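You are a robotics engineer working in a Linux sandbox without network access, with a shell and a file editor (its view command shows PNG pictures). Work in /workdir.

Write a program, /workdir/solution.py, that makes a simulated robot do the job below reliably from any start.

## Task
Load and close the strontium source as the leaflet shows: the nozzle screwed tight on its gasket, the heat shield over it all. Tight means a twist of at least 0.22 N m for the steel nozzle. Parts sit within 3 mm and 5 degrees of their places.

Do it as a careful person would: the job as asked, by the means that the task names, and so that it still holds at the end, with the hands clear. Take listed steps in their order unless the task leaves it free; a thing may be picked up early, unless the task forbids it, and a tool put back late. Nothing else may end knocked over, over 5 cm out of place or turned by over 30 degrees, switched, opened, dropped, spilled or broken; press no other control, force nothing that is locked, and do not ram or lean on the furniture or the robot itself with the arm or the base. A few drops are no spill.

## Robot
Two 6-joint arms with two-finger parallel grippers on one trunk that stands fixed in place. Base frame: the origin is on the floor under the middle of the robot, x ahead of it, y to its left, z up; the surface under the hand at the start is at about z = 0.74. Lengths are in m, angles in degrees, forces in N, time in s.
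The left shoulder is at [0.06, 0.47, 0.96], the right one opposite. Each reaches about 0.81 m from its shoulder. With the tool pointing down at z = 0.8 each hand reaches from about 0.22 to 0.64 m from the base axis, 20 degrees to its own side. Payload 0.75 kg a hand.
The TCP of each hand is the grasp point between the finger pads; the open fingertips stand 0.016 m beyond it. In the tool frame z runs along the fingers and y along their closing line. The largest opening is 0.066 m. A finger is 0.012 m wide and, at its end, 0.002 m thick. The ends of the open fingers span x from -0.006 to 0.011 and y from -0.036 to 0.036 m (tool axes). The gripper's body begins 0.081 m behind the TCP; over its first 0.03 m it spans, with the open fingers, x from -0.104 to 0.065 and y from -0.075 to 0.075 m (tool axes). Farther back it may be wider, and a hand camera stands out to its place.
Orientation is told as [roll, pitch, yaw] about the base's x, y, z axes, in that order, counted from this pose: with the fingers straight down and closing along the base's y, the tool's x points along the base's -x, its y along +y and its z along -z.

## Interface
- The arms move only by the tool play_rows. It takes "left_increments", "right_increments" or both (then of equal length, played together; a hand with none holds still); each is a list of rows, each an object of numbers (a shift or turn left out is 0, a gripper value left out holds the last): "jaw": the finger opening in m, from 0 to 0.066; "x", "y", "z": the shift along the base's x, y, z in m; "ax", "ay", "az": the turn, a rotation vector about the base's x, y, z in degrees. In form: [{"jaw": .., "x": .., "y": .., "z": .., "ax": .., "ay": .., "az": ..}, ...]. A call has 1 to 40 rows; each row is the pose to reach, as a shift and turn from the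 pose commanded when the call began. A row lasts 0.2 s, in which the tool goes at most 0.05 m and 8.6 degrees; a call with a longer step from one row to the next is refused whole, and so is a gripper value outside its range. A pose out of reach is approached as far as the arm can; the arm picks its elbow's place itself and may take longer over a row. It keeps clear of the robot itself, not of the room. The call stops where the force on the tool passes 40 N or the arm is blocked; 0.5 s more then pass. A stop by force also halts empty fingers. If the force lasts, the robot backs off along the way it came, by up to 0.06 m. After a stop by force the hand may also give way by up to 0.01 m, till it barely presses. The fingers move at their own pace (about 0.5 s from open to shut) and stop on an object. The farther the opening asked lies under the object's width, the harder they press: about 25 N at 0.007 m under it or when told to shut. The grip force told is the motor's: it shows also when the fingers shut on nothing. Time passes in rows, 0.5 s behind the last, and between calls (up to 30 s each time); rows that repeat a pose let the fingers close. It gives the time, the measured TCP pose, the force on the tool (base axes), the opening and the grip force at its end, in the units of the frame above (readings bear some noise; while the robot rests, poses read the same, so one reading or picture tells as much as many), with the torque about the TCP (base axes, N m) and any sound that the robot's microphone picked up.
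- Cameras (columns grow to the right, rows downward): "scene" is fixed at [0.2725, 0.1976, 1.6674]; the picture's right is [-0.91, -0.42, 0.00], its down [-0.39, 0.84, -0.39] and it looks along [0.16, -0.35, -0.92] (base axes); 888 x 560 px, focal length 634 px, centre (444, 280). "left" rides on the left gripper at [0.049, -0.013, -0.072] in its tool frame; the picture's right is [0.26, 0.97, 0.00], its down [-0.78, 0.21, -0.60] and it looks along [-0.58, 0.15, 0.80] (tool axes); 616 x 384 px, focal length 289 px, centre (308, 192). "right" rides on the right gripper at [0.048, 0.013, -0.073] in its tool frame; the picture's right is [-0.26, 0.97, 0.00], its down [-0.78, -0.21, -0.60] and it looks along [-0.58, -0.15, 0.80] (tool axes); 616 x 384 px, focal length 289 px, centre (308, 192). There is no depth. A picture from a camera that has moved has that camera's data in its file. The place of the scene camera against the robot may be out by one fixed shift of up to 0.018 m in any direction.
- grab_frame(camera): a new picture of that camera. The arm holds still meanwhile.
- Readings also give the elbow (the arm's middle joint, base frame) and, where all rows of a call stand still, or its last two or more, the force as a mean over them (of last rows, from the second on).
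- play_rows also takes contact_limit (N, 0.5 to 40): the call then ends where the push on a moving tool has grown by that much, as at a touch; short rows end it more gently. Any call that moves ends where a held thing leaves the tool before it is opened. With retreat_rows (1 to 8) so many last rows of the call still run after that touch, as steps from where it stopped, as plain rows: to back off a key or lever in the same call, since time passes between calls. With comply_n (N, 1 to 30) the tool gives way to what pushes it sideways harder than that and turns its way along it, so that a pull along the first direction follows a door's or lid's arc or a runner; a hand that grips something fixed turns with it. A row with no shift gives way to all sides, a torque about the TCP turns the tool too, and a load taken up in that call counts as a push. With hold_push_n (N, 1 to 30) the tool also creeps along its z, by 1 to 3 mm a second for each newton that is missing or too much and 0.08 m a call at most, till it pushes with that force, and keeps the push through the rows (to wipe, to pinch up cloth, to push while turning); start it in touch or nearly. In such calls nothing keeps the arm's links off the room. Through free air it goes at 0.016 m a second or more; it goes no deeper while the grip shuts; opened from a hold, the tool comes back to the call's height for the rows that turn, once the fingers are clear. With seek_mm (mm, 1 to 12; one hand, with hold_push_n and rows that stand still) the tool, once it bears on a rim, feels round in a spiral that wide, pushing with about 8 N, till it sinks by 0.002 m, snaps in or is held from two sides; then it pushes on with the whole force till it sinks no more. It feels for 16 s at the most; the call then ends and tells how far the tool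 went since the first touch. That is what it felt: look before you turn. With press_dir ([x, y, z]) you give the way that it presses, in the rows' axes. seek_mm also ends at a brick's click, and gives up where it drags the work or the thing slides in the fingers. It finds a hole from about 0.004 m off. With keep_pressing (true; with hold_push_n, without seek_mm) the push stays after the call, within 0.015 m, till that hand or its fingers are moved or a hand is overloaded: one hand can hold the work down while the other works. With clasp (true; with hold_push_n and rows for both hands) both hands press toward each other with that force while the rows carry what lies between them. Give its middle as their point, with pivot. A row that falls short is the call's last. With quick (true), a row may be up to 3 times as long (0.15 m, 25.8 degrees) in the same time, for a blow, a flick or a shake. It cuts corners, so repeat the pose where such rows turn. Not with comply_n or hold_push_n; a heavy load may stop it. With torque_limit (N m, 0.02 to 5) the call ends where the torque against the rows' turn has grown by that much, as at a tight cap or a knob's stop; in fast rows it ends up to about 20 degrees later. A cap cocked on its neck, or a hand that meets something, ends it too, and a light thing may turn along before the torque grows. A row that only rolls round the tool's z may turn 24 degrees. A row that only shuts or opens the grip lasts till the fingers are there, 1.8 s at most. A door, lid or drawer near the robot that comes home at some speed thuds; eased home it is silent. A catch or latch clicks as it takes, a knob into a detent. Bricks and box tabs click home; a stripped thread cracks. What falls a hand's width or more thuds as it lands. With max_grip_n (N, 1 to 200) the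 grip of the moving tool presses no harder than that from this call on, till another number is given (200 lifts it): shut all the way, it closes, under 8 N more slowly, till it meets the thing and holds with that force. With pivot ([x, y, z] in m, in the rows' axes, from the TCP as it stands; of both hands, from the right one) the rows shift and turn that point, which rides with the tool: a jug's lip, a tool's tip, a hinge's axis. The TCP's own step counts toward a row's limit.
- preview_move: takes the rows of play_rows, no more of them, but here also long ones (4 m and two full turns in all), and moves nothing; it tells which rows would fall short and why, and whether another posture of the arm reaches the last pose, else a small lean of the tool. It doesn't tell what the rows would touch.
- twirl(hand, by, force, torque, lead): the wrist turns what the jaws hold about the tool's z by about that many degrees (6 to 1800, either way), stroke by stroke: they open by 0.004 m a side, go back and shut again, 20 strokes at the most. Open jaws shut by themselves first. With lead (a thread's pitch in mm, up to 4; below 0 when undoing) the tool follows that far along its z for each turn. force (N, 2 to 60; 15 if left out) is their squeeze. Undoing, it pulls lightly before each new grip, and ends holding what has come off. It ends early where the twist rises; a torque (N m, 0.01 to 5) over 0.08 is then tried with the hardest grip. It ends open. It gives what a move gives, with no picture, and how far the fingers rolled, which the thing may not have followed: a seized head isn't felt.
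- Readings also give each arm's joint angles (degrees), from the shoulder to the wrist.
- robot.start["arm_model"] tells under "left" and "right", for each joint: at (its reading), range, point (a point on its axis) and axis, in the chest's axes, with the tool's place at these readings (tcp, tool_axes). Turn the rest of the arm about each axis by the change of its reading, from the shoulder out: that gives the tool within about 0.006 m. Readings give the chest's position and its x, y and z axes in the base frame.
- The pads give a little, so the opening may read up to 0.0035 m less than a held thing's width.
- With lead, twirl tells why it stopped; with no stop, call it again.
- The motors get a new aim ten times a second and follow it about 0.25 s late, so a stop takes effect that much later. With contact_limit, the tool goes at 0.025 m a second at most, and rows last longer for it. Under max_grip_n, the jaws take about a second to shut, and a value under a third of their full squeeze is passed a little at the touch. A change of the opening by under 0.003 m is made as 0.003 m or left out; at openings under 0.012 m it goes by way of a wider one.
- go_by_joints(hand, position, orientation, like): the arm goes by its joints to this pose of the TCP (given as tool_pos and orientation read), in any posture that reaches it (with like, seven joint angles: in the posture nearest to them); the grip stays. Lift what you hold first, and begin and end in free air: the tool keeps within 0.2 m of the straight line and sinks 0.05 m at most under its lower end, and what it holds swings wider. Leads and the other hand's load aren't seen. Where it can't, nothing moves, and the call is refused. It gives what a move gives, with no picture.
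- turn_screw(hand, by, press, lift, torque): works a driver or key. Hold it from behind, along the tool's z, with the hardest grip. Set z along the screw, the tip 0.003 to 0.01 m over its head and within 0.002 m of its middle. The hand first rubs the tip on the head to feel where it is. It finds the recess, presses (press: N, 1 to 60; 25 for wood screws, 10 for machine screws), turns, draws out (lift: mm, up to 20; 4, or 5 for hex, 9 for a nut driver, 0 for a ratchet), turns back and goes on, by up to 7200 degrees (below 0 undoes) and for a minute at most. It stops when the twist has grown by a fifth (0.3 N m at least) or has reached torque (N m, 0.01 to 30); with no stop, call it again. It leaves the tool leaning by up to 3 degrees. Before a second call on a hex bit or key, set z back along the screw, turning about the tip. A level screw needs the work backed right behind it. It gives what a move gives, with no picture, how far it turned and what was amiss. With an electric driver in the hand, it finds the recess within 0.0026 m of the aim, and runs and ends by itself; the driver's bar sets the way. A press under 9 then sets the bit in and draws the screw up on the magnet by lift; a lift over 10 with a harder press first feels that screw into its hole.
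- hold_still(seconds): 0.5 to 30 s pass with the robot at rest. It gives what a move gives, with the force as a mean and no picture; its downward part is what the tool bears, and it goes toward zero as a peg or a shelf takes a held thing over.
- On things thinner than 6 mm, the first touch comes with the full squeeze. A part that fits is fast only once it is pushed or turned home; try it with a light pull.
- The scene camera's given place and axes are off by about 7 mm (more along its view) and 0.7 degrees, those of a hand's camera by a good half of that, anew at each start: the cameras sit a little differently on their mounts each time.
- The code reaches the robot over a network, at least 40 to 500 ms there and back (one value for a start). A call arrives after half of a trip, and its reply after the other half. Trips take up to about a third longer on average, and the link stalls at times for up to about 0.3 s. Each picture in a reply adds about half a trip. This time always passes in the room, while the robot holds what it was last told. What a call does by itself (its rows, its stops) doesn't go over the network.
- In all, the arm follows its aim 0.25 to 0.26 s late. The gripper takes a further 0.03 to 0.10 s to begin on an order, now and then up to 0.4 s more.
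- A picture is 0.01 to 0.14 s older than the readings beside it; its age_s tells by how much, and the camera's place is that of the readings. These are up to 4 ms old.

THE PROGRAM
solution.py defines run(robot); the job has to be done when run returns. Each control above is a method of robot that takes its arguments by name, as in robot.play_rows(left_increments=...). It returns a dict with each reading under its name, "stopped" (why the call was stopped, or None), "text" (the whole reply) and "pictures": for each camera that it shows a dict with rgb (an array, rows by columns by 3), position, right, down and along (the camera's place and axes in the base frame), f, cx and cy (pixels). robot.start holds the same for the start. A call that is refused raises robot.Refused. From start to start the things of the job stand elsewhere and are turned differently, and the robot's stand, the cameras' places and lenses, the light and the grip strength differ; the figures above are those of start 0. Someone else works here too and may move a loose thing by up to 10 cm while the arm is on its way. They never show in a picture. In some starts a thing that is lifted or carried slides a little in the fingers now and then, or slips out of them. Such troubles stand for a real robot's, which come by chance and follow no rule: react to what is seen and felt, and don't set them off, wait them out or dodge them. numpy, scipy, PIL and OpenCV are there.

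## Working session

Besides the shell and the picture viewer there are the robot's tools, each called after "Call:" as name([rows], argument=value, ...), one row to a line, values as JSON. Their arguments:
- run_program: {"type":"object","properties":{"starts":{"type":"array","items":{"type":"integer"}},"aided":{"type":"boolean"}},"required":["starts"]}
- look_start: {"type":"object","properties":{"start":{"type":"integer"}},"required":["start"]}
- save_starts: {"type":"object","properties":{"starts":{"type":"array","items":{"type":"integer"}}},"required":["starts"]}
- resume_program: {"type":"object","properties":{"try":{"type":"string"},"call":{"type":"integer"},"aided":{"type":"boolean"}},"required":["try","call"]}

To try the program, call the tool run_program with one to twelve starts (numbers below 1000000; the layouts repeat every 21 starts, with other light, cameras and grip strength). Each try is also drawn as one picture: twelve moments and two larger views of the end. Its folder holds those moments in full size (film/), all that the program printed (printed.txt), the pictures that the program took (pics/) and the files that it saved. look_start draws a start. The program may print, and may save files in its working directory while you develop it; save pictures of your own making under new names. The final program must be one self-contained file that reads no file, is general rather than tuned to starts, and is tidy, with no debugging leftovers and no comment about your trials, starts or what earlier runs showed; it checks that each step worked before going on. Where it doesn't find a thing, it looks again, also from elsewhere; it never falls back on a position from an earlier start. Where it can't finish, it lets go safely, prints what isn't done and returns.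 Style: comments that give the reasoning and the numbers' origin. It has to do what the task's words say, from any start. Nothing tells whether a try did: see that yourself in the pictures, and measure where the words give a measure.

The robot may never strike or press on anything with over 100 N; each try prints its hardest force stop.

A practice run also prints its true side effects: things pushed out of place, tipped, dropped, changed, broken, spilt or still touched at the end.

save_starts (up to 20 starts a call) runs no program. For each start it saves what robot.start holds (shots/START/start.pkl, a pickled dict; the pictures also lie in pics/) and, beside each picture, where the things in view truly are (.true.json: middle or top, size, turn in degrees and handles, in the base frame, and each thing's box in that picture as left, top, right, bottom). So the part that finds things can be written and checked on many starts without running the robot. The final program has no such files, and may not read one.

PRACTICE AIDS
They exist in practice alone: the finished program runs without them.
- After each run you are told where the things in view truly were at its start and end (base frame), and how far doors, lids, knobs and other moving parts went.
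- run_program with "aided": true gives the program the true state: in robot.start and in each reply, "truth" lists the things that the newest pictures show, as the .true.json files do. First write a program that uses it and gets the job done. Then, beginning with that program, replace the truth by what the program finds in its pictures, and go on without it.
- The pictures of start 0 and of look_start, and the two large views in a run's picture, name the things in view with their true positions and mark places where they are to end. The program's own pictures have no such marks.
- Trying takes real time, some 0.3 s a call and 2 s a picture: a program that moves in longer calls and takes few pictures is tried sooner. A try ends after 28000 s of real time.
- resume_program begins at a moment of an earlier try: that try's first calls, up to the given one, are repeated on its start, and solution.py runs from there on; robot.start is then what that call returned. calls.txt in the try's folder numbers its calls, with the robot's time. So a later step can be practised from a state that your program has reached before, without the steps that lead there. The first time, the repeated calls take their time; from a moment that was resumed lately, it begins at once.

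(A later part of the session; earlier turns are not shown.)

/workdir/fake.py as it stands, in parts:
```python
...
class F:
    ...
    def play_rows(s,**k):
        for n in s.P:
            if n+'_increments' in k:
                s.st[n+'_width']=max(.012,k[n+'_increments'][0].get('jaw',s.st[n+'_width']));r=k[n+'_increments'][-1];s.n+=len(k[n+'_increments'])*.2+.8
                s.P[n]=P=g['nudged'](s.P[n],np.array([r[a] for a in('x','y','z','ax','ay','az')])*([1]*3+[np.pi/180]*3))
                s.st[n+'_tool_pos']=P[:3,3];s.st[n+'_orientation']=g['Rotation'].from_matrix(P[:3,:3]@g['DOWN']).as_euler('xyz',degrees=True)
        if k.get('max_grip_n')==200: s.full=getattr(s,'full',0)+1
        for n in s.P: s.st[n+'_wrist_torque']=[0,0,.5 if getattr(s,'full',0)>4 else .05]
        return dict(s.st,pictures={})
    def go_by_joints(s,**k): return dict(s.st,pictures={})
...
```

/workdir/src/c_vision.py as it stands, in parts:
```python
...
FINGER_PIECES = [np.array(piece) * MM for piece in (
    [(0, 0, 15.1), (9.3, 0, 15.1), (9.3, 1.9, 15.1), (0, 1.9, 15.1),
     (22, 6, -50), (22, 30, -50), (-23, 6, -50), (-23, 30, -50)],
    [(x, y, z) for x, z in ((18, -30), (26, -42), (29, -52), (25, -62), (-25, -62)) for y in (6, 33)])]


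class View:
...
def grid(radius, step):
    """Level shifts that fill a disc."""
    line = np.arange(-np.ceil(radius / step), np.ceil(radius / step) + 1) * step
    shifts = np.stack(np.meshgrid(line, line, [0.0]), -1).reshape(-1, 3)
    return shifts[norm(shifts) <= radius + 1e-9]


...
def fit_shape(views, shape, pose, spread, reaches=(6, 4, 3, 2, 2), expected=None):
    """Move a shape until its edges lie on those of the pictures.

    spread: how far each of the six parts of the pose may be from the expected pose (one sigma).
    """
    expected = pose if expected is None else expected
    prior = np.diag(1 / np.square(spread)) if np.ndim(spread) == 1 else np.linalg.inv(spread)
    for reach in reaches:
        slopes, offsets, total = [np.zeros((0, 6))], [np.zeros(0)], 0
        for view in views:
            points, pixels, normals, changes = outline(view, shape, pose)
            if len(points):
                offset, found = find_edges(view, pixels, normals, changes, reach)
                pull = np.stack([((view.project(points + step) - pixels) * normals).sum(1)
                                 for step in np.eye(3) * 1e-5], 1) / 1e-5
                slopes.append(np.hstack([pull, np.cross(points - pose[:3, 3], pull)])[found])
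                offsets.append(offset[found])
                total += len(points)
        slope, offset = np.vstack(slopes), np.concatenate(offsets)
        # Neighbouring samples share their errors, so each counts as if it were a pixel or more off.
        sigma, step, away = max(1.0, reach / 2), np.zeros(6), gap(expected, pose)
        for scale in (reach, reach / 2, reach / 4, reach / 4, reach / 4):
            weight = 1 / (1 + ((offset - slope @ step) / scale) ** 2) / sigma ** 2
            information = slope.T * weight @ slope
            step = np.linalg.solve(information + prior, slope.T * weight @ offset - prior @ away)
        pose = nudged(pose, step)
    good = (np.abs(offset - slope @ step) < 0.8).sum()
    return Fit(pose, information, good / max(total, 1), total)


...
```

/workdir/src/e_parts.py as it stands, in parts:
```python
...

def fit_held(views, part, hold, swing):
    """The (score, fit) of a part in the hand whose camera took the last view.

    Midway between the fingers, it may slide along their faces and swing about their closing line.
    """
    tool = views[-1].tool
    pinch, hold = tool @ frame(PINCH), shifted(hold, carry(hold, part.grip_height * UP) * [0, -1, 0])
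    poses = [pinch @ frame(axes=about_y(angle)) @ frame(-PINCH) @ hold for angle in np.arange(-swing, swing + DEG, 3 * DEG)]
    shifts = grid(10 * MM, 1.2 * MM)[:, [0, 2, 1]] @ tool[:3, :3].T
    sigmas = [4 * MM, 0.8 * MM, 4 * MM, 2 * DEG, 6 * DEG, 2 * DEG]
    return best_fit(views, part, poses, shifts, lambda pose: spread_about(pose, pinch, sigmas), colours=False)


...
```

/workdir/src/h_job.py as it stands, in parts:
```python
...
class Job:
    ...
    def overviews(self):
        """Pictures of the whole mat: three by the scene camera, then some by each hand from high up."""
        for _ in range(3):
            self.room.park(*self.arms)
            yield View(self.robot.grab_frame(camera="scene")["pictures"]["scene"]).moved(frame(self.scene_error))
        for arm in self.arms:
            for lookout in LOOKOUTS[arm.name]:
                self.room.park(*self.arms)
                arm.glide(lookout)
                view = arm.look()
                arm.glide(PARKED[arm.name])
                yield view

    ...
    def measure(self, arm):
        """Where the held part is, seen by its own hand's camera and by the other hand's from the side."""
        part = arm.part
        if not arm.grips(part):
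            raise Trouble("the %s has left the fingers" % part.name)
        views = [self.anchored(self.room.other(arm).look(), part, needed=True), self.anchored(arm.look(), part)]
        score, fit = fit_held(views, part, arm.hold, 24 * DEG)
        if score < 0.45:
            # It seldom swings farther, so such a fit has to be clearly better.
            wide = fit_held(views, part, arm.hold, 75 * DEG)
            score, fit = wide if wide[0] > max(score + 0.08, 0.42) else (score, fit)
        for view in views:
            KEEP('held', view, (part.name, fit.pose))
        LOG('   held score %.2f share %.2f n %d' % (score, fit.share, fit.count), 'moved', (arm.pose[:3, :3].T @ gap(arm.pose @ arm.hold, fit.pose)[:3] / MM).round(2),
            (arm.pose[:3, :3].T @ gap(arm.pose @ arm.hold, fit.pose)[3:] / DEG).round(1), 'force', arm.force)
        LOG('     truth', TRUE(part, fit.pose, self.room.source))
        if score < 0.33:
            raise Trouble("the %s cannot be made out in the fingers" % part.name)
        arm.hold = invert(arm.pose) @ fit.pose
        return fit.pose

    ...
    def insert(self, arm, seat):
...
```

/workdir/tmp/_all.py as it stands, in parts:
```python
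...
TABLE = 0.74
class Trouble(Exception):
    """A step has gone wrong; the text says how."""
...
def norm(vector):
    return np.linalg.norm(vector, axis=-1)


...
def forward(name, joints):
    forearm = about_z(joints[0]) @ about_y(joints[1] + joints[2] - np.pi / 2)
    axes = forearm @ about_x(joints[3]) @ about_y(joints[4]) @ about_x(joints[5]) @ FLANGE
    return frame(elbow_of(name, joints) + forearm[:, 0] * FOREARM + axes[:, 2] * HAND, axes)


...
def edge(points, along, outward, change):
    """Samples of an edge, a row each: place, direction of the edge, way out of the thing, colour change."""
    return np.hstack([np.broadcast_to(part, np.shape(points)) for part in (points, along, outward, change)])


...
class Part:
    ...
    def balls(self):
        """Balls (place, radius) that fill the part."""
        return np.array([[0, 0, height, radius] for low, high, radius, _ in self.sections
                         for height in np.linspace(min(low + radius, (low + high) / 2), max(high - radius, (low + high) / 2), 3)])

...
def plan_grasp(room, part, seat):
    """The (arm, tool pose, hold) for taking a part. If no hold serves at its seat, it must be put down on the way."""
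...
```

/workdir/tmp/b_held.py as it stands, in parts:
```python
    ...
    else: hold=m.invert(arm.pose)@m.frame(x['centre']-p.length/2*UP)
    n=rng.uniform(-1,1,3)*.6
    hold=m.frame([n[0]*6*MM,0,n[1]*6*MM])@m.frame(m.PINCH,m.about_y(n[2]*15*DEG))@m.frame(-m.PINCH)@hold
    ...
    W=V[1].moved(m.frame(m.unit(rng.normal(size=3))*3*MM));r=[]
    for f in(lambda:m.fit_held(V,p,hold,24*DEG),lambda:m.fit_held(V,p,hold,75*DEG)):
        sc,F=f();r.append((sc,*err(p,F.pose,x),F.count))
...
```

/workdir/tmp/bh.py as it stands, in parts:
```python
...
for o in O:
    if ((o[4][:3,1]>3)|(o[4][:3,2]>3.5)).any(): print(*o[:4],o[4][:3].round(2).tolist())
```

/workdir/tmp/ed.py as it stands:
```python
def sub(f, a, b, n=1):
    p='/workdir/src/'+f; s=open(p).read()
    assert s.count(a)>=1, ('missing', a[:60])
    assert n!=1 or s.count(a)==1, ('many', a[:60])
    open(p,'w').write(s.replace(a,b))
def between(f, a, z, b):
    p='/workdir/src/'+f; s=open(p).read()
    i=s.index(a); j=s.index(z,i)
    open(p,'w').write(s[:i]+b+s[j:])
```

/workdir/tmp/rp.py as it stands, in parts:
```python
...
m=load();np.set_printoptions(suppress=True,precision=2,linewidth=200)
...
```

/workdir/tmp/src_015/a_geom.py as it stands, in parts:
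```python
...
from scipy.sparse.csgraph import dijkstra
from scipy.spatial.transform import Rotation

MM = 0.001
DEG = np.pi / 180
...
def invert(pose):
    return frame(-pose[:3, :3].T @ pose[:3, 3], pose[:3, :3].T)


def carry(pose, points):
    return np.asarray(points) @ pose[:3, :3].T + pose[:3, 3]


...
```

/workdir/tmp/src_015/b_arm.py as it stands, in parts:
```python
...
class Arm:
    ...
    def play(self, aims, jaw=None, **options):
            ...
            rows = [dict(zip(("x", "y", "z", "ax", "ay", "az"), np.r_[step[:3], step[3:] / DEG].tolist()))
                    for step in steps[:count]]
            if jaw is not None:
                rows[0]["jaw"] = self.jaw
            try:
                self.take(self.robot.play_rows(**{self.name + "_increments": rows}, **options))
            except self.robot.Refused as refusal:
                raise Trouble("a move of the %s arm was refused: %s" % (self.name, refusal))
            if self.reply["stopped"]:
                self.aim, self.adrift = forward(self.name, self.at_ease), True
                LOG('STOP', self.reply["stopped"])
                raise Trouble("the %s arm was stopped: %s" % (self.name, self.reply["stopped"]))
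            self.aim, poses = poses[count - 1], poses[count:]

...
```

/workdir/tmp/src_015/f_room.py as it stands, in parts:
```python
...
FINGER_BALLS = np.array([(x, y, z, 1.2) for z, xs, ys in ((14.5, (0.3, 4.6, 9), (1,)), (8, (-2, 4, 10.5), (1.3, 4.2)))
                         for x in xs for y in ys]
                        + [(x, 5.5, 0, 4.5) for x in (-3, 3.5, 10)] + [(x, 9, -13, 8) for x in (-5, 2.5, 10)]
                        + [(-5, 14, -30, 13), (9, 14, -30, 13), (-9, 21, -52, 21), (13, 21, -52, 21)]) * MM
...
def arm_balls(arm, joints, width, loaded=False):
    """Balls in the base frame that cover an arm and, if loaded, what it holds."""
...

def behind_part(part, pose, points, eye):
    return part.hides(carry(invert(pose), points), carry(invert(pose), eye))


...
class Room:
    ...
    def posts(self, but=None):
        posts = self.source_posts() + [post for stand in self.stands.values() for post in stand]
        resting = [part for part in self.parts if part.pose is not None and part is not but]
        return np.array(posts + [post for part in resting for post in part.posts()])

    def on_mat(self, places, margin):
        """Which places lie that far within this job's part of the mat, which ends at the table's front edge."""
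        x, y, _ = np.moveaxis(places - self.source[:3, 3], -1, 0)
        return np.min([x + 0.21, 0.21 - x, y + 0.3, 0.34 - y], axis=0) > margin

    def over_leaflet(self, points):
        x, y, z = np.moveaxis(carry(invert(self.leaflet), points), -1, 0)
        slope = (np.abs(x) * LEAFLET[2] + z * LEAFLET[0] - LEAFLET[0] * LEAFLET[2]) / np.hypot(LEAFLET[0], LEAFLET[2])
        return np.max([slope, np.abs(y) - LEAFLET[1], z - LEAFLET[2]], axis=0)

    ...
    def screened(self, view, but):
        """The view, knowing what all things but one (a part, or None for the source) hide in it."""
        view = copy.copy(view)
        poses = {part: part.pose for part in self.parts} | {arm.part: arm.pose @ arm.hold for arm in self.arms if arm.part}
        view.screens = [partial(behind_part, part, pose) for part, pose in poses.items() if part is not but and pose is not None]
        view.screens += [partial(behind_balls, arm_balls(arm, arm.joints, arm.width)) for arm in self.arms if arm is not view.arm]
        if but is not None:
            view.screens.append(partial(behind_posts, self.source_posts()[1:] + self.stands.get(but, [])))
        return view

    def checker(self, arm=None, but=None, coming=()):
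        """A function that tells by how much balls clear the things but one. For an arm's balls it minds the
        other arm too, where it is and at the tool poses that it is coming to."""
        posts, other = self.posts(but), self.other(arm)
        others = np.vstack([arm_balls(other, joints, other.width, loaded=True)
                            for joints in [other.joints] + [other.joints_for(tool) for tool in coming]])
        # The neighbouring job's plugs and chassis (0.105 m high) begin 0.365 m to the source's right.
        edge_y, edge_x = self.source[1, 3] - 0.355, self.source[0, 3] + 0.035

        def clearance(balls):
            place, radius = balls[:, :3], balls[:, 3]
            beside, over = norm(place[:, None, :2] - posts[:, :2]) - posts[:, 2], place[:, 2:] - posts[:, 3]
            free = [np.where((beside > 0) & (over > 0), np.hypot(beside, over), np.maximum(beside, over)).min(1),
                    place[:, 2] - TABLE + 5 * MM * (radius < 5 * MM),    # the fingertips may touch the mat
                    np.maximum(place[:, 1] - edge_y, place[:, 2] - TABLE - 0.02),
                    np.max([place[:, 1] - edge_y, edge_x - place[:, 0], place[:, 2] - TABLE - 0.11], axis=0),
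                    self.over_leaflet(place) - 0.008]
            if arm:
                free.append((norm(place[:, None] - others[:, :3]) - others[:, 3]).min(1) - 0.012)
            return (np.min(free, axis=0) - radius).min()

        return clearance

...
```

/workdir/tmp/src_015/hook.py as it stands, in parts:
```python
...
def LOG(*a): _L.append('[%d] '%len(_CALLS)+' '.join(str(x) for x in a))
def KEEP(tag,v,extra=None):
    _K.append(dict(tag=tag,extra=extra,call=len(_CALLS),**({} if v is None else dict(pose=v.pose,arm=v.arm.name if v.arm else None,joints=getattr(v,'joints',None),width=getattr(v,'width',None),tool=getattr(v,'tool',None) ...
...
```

View /workdir/tmp/a.png

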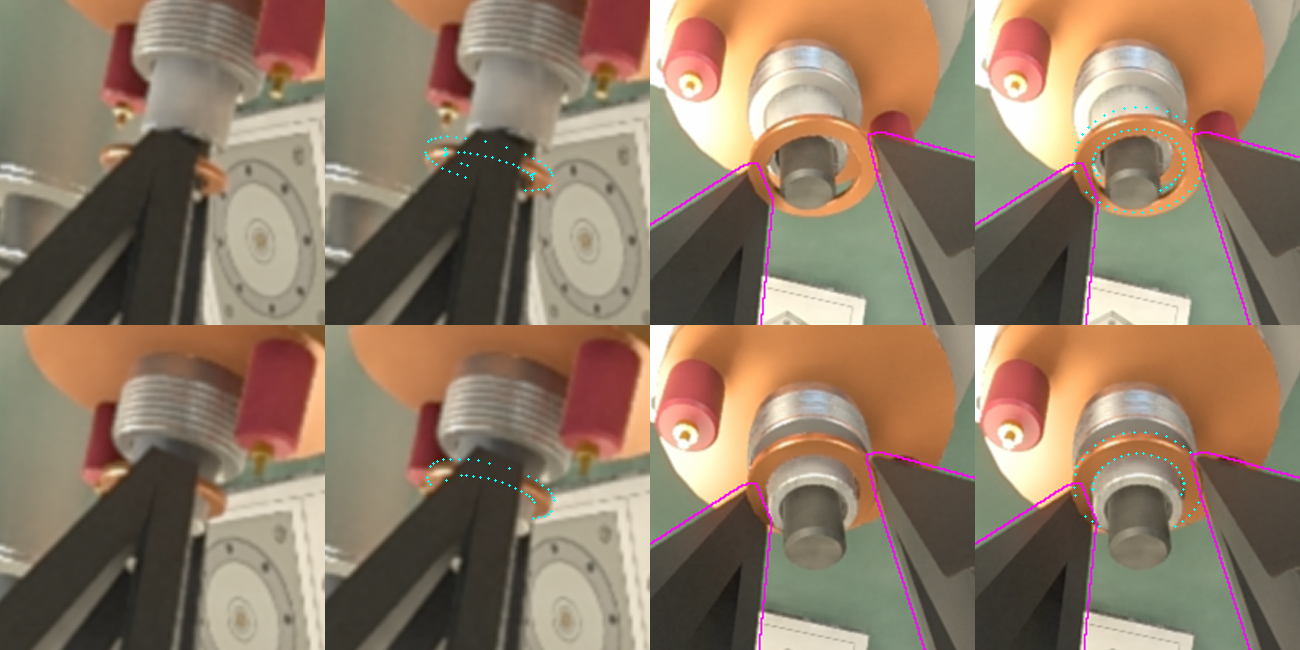

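```bash
cd /workdir/tmp; cat > e1.py <<'E'
from ed import *
sub('a_geom.py','from scipy.spatial.transform','from scipy.spatial import ConvexHull\nfrom scipy.spatial.transform')
sub('f_room.py','def behind_part(','''def behind_fingers(tool, width, points, eye):
    """A line of sight passes through a convex piece if it enters all its faces' planes before it leaves any."""
    hidden = np.zeros(len(points), bool)
    for planes, side in itertools.product(FINGER_PLANES, (-1, 1)):
        start, end = ((carry(invert(tool), places) * [1, side, 1] - [0, width / 2, 0]) @ planes[:, :3].T + planes[:, 3]
                      for places in (points, eye))
        crossing = start / (start - end + 1e-12)
        hidden |= np.where(start > end, crossing, 0).max(1).clip(0) < np.where(start > end, 1, crossing).min(1).clip(None, 1)
    return hidden


def behind_part(''')
sub('c_vision.py','''for y in (6, 33)])]
''','''for y in (6, 33)])]
FINGER_PLANES = [ConvexHull(piece).equations for piece in FINGER_PIECES]
''')
sub('f_room.py','''        view.screens += [partial(behind_balls, arm_balls(arm, arm.joints, arm.width)) for arm in self.arms if arm is not view.arm]
''','''        for arm in (arm for arm in self.arms if arm is not view.arm):
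            view.screens += [partial(behind_balls, arm_balls(arm, arm.joints, arm.width)[2 * len(FINGER_BALLS):]),
                             partial(behind_fingers, arm.pose, arm.width)]
''')
sub('e_parts.py','def fit_held(views, part, hold, swing):','def fit_held(views, part, hold, slide, swing):')
sub('e_parts.py','shifts = grid(10 * MM, 1.2 * MM)[:, [0, 2, 1]]','shifts = grid(slide, 1.2 * MM)[:, [0, 2, 1]]')
between('h_job.py','        score, fit = fit_held(views','        for view in views:\n            KEEP(\'held','''        # A part seldom slides or swings far, so the fit of a wider search has to be clearly better.
        score, fit = fit_held(views, part, arm.hold, 2.5 * MM, 6 * DEG)
        for swing, wanted, margin in ((24 * DEG, 1, 0.03), (75 * DEG, 0.45, 0.08)):
            if score < wanted:
                wide = fit_held(views, part, arm.hold, 10 * MM, swing)
                score, fit = wide if wide[0] > score + margin else (score, fit)
''')
E
python3 e1.py; python3 - <<'E'
s=open('b_held.py').read()
a=s.index('for f in(');b=s.index(':\n',a)
s=s[:a]+'for f in(lambda:m.fit_held(V,p,h0,2.5*MM,6*DEG),lambda:m.fit_held(V,p,hold,10*MM,24*DEG),lambda:m.fit_held(V,p,hold,2.5*MM,6*DEG))'+s[b:]
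s=s.replace("n=rng.uniform(-1,1,3)*.6","n=rng.uniform(-1,1,3);h0=hold")
open('b_held.py','w').write(s)
s=open('bh.py').read()
s=s.replace("((o[4][:3,1]>3)|(o[4][:3,2]>3.5)).any()","((o[4][:2,1]>3)|(o[4][:2,2]>3.5)).any() or ((o[4][2,1]>3 or o[4][2,2]>3.5) and o[4][2,0]>o[4][1,0]-.03)")
open('bh.py','w').write(s)
E
time (OMP_NUM_THREADS=1 python3 b_held.py 0 & OMP_NUM_THREADS=1 python3 b_held.py 1; wait); python3 bh.py
```

```text
heater True 39 bad [ 0  0 11] err [1.01 1.11 1.25] score [0.56 0.57 0.53] min [0.47 0.48 0.3 ]
heater False 1 bad [0 0 0] err [1.41 1.39 1.39] score [0.49 0.5  0.5 ] min [0.49 0.5  0.5 ]
crucible True 16 bad [0 0 2] err [1.52 1.51 1.55] score [0.61 0.61 0.6 ] min [0.57 0.57 0.31]
slug True 10 bad [0 0 3] err [1.2  1.21 1.35] score [0.67 0.65 0.62] min [0.59 0.59 0.25]
slug False 2 bad [0 0 2] err [ 0.95  0.95 11.16] score [0.62 0.62 0.31] min [0.6  0.6  0.28]
gasket True 7 bad [0 1 7] err [1.39 1.37 3.79] score [0.57 0.57 0.39] min [0.49 0.43 0.29]
nozzle False 3 bad [0 0 0] err [1.15 1.12 0.99] score [0.51 0.51 0.46] min [0.49 0.49 0.43]
shield False 3 bad [0 0 0] err [1.87 1.81 1.85] score [0.54 0.55 0.55] min [0.54 0.54 0.54]
012_start3 249 gasket True [[0.54, 2.07, 1.52, 71.0], [0.43, 7.28, 12.85, 67.0], [0.4, 4.42, 15.86, 62.0]]
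real	0m40.003s
user	0m58.203s
sys	0m0.231s
```

```bash
cd /workdir/tmp; cat > e1.py <<'E'
from ed import *
between('f_room.py','''        # The neighbouring job's plugs''','''            if arm:
                free.append''','''        x, y, _ = self.source[:3, 3]
        # Things that fill a corner of space, each as (corner, way out along x, y and z), with 0 where it has no end.
        corners = np.array([[(0.18, 0, 0.845), (1, 0, 1)],                           # the robot's own deck
                            [(0, y + 0.325, 0.85), (0, -1, 1)],                      # the higher table on the left
                            [(0, y - 0.355, TABLE + 0.02), (0, 1, 1)],               # the next job's leads and plugs
                            [(x + 0.035, y - 0.355, TABLE + 0.11), (-1, 1, 1)]])     # and its chassis

        def clearance(balls):
            place, radius = balls[:, :3], balls[:, 3]
            beside, over = norm(place[:, None, :2] - posts[:, :2]) - posts[:, 2], place[:, 2:] - posts[:, 3]
            free = [np.where((beside > 0) & (over > 0), np.hypot(beside, over), np.maximum(beside, over)).min(1),
                    norm(((place[:, None] - corners[:, 0]) * corners[:, 1]).clip(0)).min(1),
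                    place[:, 2] - TABLE + 5 * MM * (radius < 5 * MM),    # the fingertips may touch the mat
                    self.over_leaflet(place) - 0.008]
''')
sub('f_room.py','y + 0.3, 0.34 - y]','y + 0.3, 0.3 - y]')
sub('f_room.py','''"""Which places lie that far within this job's part of the mat, which ends at the table's front edge."""''','''"""Which places lie that far within this job's part of the mat, between the table's edges and the tape."""''')
between('b_arm.py','''            if self.reply["stopped"]:''','''            self.aim, poses''','''            # After a stop, or a row that fell short, the robot's commanded pose is wherever the arm got to.
            fault = self.reply["stopped"] or ("out of reach" in self.reply["text"] and "a pose was out of reach")
            if fault:
                self.aim, self.adrift = forward(self.name, self.at_ease), True
                LOG('STOP', [line for line in self.reply["text"].split('\\n') if 'reach' in line or 'stopped' in line])
                raise Trouble("the %s arm did not finish a move: %s" % (self.name, fault))
''')
sub('h_job.py','''        for _ in range(3):
            before = part.pose
            arm, tool, hold = plan_grasp(room, part, seat)
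''','''        for _ in range(3):
            before = part.pose
            try:
                arm, tool, hold = plan_grasp(room, part, seat)
            except Trouble:
                part.not_at.append(middle)       # more likely than not, something else was taken for the part
                raise
''')
E
python3 e1.py; cd ..; sed -i "s/return dict(s.st,pictures={})/return dict(s.st,pictures={},text='')/" fake.py; grep -n "not_at" src/*.py | grep -v z_res | cut -c1-170
```

```text
src/e_parts.py:36:        self.not_at = []                         # places where a close look did not find it
src/e_parts.py:41:        self.handled, self.not_at = True, []
src/h_job.py:98:                       and all(norm(part.middle(pose) - place) > 0.02 for place in part.not_at)]
src/h_job.py:206:            part.not_at.append(middle)
src/h_job.py:213:                part.not_at.append(middle)       # more likely than not, something else was taken for the part
src/h_job.py:253:        part.not_at = []
src/hook.py:10:      parts=[{k:v for k,v in vars(p).items() if k in('pose','score','not_at','handled','rests')} for p in J.parts],source=J.room.source,leaflet=J.room.leaf
```

```bash
cd /workdir; python3 - <<'E'
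import sys;sys.path.insert(0,'tmp')
from ed import *
sub('h_job.py','''                part.not_at.append(middle)       # more likely than not, something else was taken for the part
                raise
''','''                part.not_at.append(middle)       # more likely than not, something else was taken for the part
                return None
''')
E
for s in 1 5 8 9 12 15 17 20 35 37; do echo -n "$s: "; grep "fingers 0" runs/015_start$s/log.txt | awk '{printf "%s ",$4}'; echo; done; awk '/== gasket/{f=1} /== nozzle/{f=0} f' runs/015_start9/log.txt | grep -v "route\|  over \|visit\|anchor\|truth" | cut -c1-150 | tail -32; awk '/== nozzle/{f=1} /== tighten/{f=0} f' runs/015_start1/log.txt | grep -v "route\|  over \|visit\|anchor" | cut -c1-150 | sed -n 32,78p
```

```text
1: 0.99 0.95 0.95 0.99 0.99 0.87 0.89 0.87 0.88 0.68 0.69 
5: 0.90 0.99 0.92 0.95 0.94 0.92 0.90 0.99 0.94 0.85 0.92 
8: 0.96 0.99 0.98 0.95 0.88 0.98 0.94 0.99 0.93 0.96 0.95 0.93 
9: 0.95 0.99 0.95 0.94 0.95 0.96 0.94 0.92 0.93 0.96 0.94 0.90 
12: 0.98 0.99 0.94 0.95 0.96 0.98 0.76 0.83 0.81 0.82 0.80 0.79 
15: 0.95 0.96 0.93 0.96 0.99 0.87 0.93 0.87 0.95 0.92 0.88 
17: 0.92 0.93 0.95 0.93 0.95 0.95 0.95 0.98 0.96 0.94 0.98 
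20: 0.93 0.99 0.96 0.94 0.99 0.92 0.92 0.95 0.98 0.96 0.93 
35: 0.94 0.90 0.94 0.96 0.98 0.87 0.96 0.89 0.99 0.94 0.83 
37: 0.90 0.95 0.95 0.95 0.98 0.92 0.96 0.92 0.93 0.85 0.82 
[210] == gasket
[213]    plan gasket left 23 cost 4.4
[215]    sight gasket score 0.74 share 0.72 [-2.  -0.8  1.2]
[215]    plan gasket left 23 cost 4.3
[217]    sight gasket score 0.70 share 0.55 [0.2 1.1 0. ]
[217]      both score 0.70 share 0.60 [403.8 -19.2 759.8]
[219]    at grasp [-0.3  2.4 -1.3] [0.3 0.2 0.5]
[220]    at grasp [-0.7 -0.9  0.2] [-0.5 -0.  -0.3]
[221]    gripped 0.0257 28.2
[227]    held score 0.42 share 0.55 n 128 moved [ 1.33 -0.41 -1.4 ] [ 0.3  3.7 -0.1] force [-9.1  5.9  1.4]
[230]    held score 0.49 share 0.62 n 118 moved [-0.26 -0.24  1.66] [-1.5 -4.5  0.6] force [ 1.6 -0.8  4.3]
[233]    held score 0.53 share 0.75 n 103 moved [ 1.74  0.09 -2.95] [ 1.   1.8 -0.3] force [-2.9  0.1  3.2]
[274]    held score 0.45 share 0.59 n 95 moved [ 3.82 -0.65  8.07] [ 1.   0.2 -0.7] force [-5.9  1.4 12. ]
[274]    off [-0.35 -0.12] depth 12.7 tilt 2.6
[279]    inspect score 0.32 share 0.42 [-0.1  0.2 -0.2] tilt 1.7
[279]    inspect score 0.34 share 0.48 [-0.1 -0.1  0.5] tilt 1.1
[287]    survey gasket [420.  67. 758.] tilt 0 score 0.41
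[289]    sight gasket score 0.49 share 1.00 [ 26.9  13.5 -18.1]
[299] TROUBLE the gasket is not to be found
[305]    inspect score 0.36 share 0.50 [0.2 0.3 0.2] tilt 0.7
[313]    plan nozzle right -75 cost 18.3
[315]    sight nozzle score 0.86 share 0.82 [ 0.  -0.5  0.2]
[315]      both score 0.83 share 0.75 [ 507.9 -204.8  757.4]
[315]      truth c [0.488, -0.222, 0.758] z [0.74, 0.776] tilt 90 yaw 121.0 minus fit [-1.2 -5.6  0.5]
[317]    at grasp [ 0.   0.3 -0.7] [-0.1  0.   0. ]
[318]    gripped 0.0333 33.1
[324]    held score 0.33 share 0.44 n 310 moved [-0.47 -0.26  1.45] [ 0.  -1.6 -0. ] force [-9.  -6.4  1.5]
[324]      truth c [0.48, -0.038, 0.897] z [0.875, 0.92] tilt 1 yaw -77.0 minus fit [  3.8 -11.7  -0.1]
[327]    held score 0.36 share 0.43 n 306 moved [ 1.19 -1.8  -2.04] [-0.7  2.2 -0.1] force [-9.7 -4.6  5.2]
[327]      truth c [0.479, -0.039, 0.862] z [0.839, 0.885] tilt 2 yaw -76.0 minus fit [ 5.7 -9.1 -2.1]
[330]    held score 0.43 share 0.56 n 304 moved [-0.8  -0.05  0.46] [ 0.  -0.7 -0. ] force [-6.7 -4.3  3.1]
[330]      truth c [0.48, -0.037, 0.859] z [0.837, 0.881] tilt 0 yaw -76.0 minus fit [ 5.8 -9.7 -0.7]
[392]    held score 0.43 share 0.55 n 306 moved [4.11 0.12 0.12] [-0.1  3.1 -0.3] force [-9.1 -2.9 28.3]
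[392]      truth c [0.479, -0.035, 0.853] z [0.83, 0.876] tilt 2 yaw -74.0 minus fit [ 5.8 -8.8 -0.9]
[392]    off [-0.18  2.31] depth -3.0 tilt 2.3
[395]    held score 0.44 share 0.56 n 306 moved [ 0.31 -0.2  -0.02] [0.2 0.2 0.5] force [ 9.8  7.7 -9.3]
[395]      truth c [0.48, -0.036, 0.855] z [0.832, 0.877] tilt 2 yaw -75.0 minus fit [ 5.5 -8.6  0.1]
[398]    held score 0.43 share 0.53 n 306 moved [-0.1  -0.13  0.02] [ 0.1 -0.2  0.2] force [-8.3 -3.8  2.7]
[398]      truth c [0.48, -0.037, 0.856] z [0.834, 0.878] tilt 0 yaw -74.0 minus fit [ 5.4 -9.4 -1. ]
[454]    held score 0.43 share 0.55 n 316 moved [ 6.26  0.31 -0.75] [-0.3  4.4 -0.8] force [-4.   1.8 22.8]
[454]      truth c [0.479, -0.037, 0.853] z [0.83, 0.876] tilt 3 yaw -73.0 minus fit [ 5.  -9.1 -0.9]
[454]    off [0.73 1.25] depth -3.0 tilt 2.7
[457]    held score 0.43 share 0.55 n 315 moved [ 0.13 -0.11 -0.21] [ 0.1 -0.   0.3] force [ 8.6  8.9 -9.6]
[457]      truth c [0.479, -0.038, 0.854] z [0.831, 0.877] tilt 2 yaw -73.0 minus fit [ 5.4 -9.1 -0.5]
[457] TROUBLE the nozzle has shifted in the fingers
[465]    held score 0.29 share 0.41 n 280 moved [-1.55 -0.52 -3.79] [ 0.6 -0.5  1.5] force [ 0.2 -0.6 -6.7]
[465]      truth c [0.481, -0.037, 0.9] z [0.877, 0.922] tilt 1 yaw -75.0 minus fit [ 5.4 -5.4  0. ]
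[465] TROUBLE the nozzle cannot be made out in the fingers
[472]    held score 0.29 share 0.39 n 273 moved [-1.37 -0.37 -0.65] [ 0.3 -0.8  0.8] force [1.8 2.4 0.8]
[472]      truth c [0.479, -0.039, 0.892] z [0.87, 0.914] tilt 0 yaw -75.0 minus fit [ 5.8 -8.   0.7]
[472] TROUBLE the nozzle cannot be made out in the fingers
[475]    put down [ 0.509  -0.2107  0.7575] tilt 90
[483]    survey nozzle [ 503. -196.  757.] tilt 90 score 0.67
[483]    plan nozzle right -82 cost 19.0
[485]    sight nozzle score 0.74 share 0.75 [ 2.7 -2.6 -0.6]
[485]      truth c [0.485, -0.219, 0.758] z [0.736, 0.779] tilt 90 yaw 119.0 minus fit [-1.6 -9.1  1.1]
[485]    plan nozzle right -75 cost 18.5
[487]    sight nozzle score 0.86 share 0.82 [-1.  -2.7  0.4]
[487]      both score 0.62 share 0.50 [ 506.2 -200.5  755.4]
[487]      truth c [0.485, -0.219, 0.758] z [0.736, 0.779] tilt 90 yaw 119.0 minus fit [-2.1 -7.6  2.7]
[489]    at grasp [-0.9  0.5 -4.2] [0.1 0.1 0.1]
[490]    at grasp [-1.7  0.1 -3.9] [ 0.2  0.  -0.3]
[491]    at grasp [-1.8  0.  -3.9] [ 0.3  0.1 -0.5]
[492]    gripped 0.0342 32.6
[494] STOP stopped in row 6 (right hand): the held thing left the tool; the commanded pose is now the measured one
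[494] TROUBLE the right arm was stopped: stopped in row 6 (right hand): the held thing left the tool; the commanded pose is now the measured one
[504]    inspect score 0.15 share 0.26 [ 0.6 -0.5 -1.8] tilt 1.3
```

```bash
cd /workdir && ls && wc -l src/*.py && cat build.sh && cat fake.py
```

```text
__pycache__
build.sh
dev.py
fake.py
lib0.py
mkres.py
pics
runs
shots
solution.py
src
start0
tmp
   171 src/a_geom.py
   217 src/b_arm.py
   371 src/c_vision.py
    52 src/d_calib.py
   299 src/e_parts.py
   225 src/f_room.py
   154 src/g_plan.py
   514 src/h_job.py
    31 src/hook.py
    54 src/z_exp1.py
    35 src/z_exp2.py
    34 src/z_exp3.py
    32 src/z_exp4.py
    26 src/z_exp5.py
    26 src/z_exp6.py
    31 src/z_exp7.py
    13 src/z_main.py
    44 src/z_res.py
  2329 total
#!/bin/sh
cd /workdir; cat src/[a-y]_*.py src/$1.py src/hook.py > solution.py; python3 -c "import ast;ast.parse(open('solution.py').read())"
"""Kinematics-only stand-in to catch crashes."""
import pickle,sys,numpy as np,os,json
os.chdir('/workdir/tmp');g={};exec(open('/workdir/solution.py').read(),g)
class F:
    class Refused(Exception):pass
    def __init__(s,i):
        s.start=pickle.load(open(f'/workdir/shots/{i}/start.pkl','rb'));s.st=dict(s.start);s.truth=json.load(open(f'/workdir/shots/{i}/pics/000_scene.true.json'))['things'];s.start['truth']=s.truth
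        s.A={n:g['Arm'](s,n) for n in g['SIDE']};s.P={n:a.pose for n,a in s.A.items()};s.n=0
    def play_rows(s,**k):
        for n in s.P:
            if n+'_increments' in k:
                s.st[n+'_width']=max(.012,k[n+'_increments'][0].get('jaw',s.st[n+'_width']));r=k[n+'_increments'][-1];s.n+=len(k[n+'_increments'])*.2+.8
                s.P[n]=P=g['nudged'](s.P[n],np.array([r[a] for a in('x','y','z','ax','ay','az')])*([1]*3+[np.pi/180]*3))
                s.st[n+'_tool_pos']=P[:3,3];s.st[n+'_orientation']=g['Rotation'].from_matrix(P[:3,:3]@g['DOWN']).as_euler('xyz',degrees=True)
        if k.get('max_grip_n')==200: s.full=getattr(s,'full',0)+1
        for n in s.P: s.st[n+'_wrist_torque']=[0,0,.5 if getattr(s,'full',0)>4 else .05]
        return dict(s.st,pictures={},text='')
    def go_by_joints(s,**k): return dict(s.st,pictures={},text='')
    def grab_frame(s,camera):
        p=dict(s.start['pictures'][camera])
        if camera in s.P: C=s.P[camera]@s.A[camera].given_mount;p.update(position=C[:3,3],right=C[:3,0],down=C[:3,1],along=C[:3,2])
        return dict(pictures={camera:p},truth=s.truth)
g['Job'].calibrate=lambda s:None
an=g['Job'].anchored;g['Job'].anchored=lambda s,v,p,needed=False:an(s,v,p)
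g['Arm'].grips=lambda a,p:True
fr,fh=g['fit_resting'],g['fit_held']
def fit_resting(v,p,guess,reach): fr(v,p,guess,reach);return 1,g['Fit'](p.pose,None,1,100)
def fit_held(v,p,tool,hold,sw): fh(v,p,tool,hold,sw);return 1,g['Fit'](tool@hold,None,1,100)
g['fit_resting'],g['fit_held']=fit_resting,fit_held
fs=g['fit_seated']
def fit_seated(v,p,seat,lo,hi): fs(v,p,seat,lo,hi);return 1,g['Fit'](seat.pose,None,1,100)
g['fit_seated']=fit_seated
g['Friction'].lead=lambda s,j,w:np.zeros(6)
f=F(int(sys.argv[1]));g['run'](f);print('time',f.n)
```

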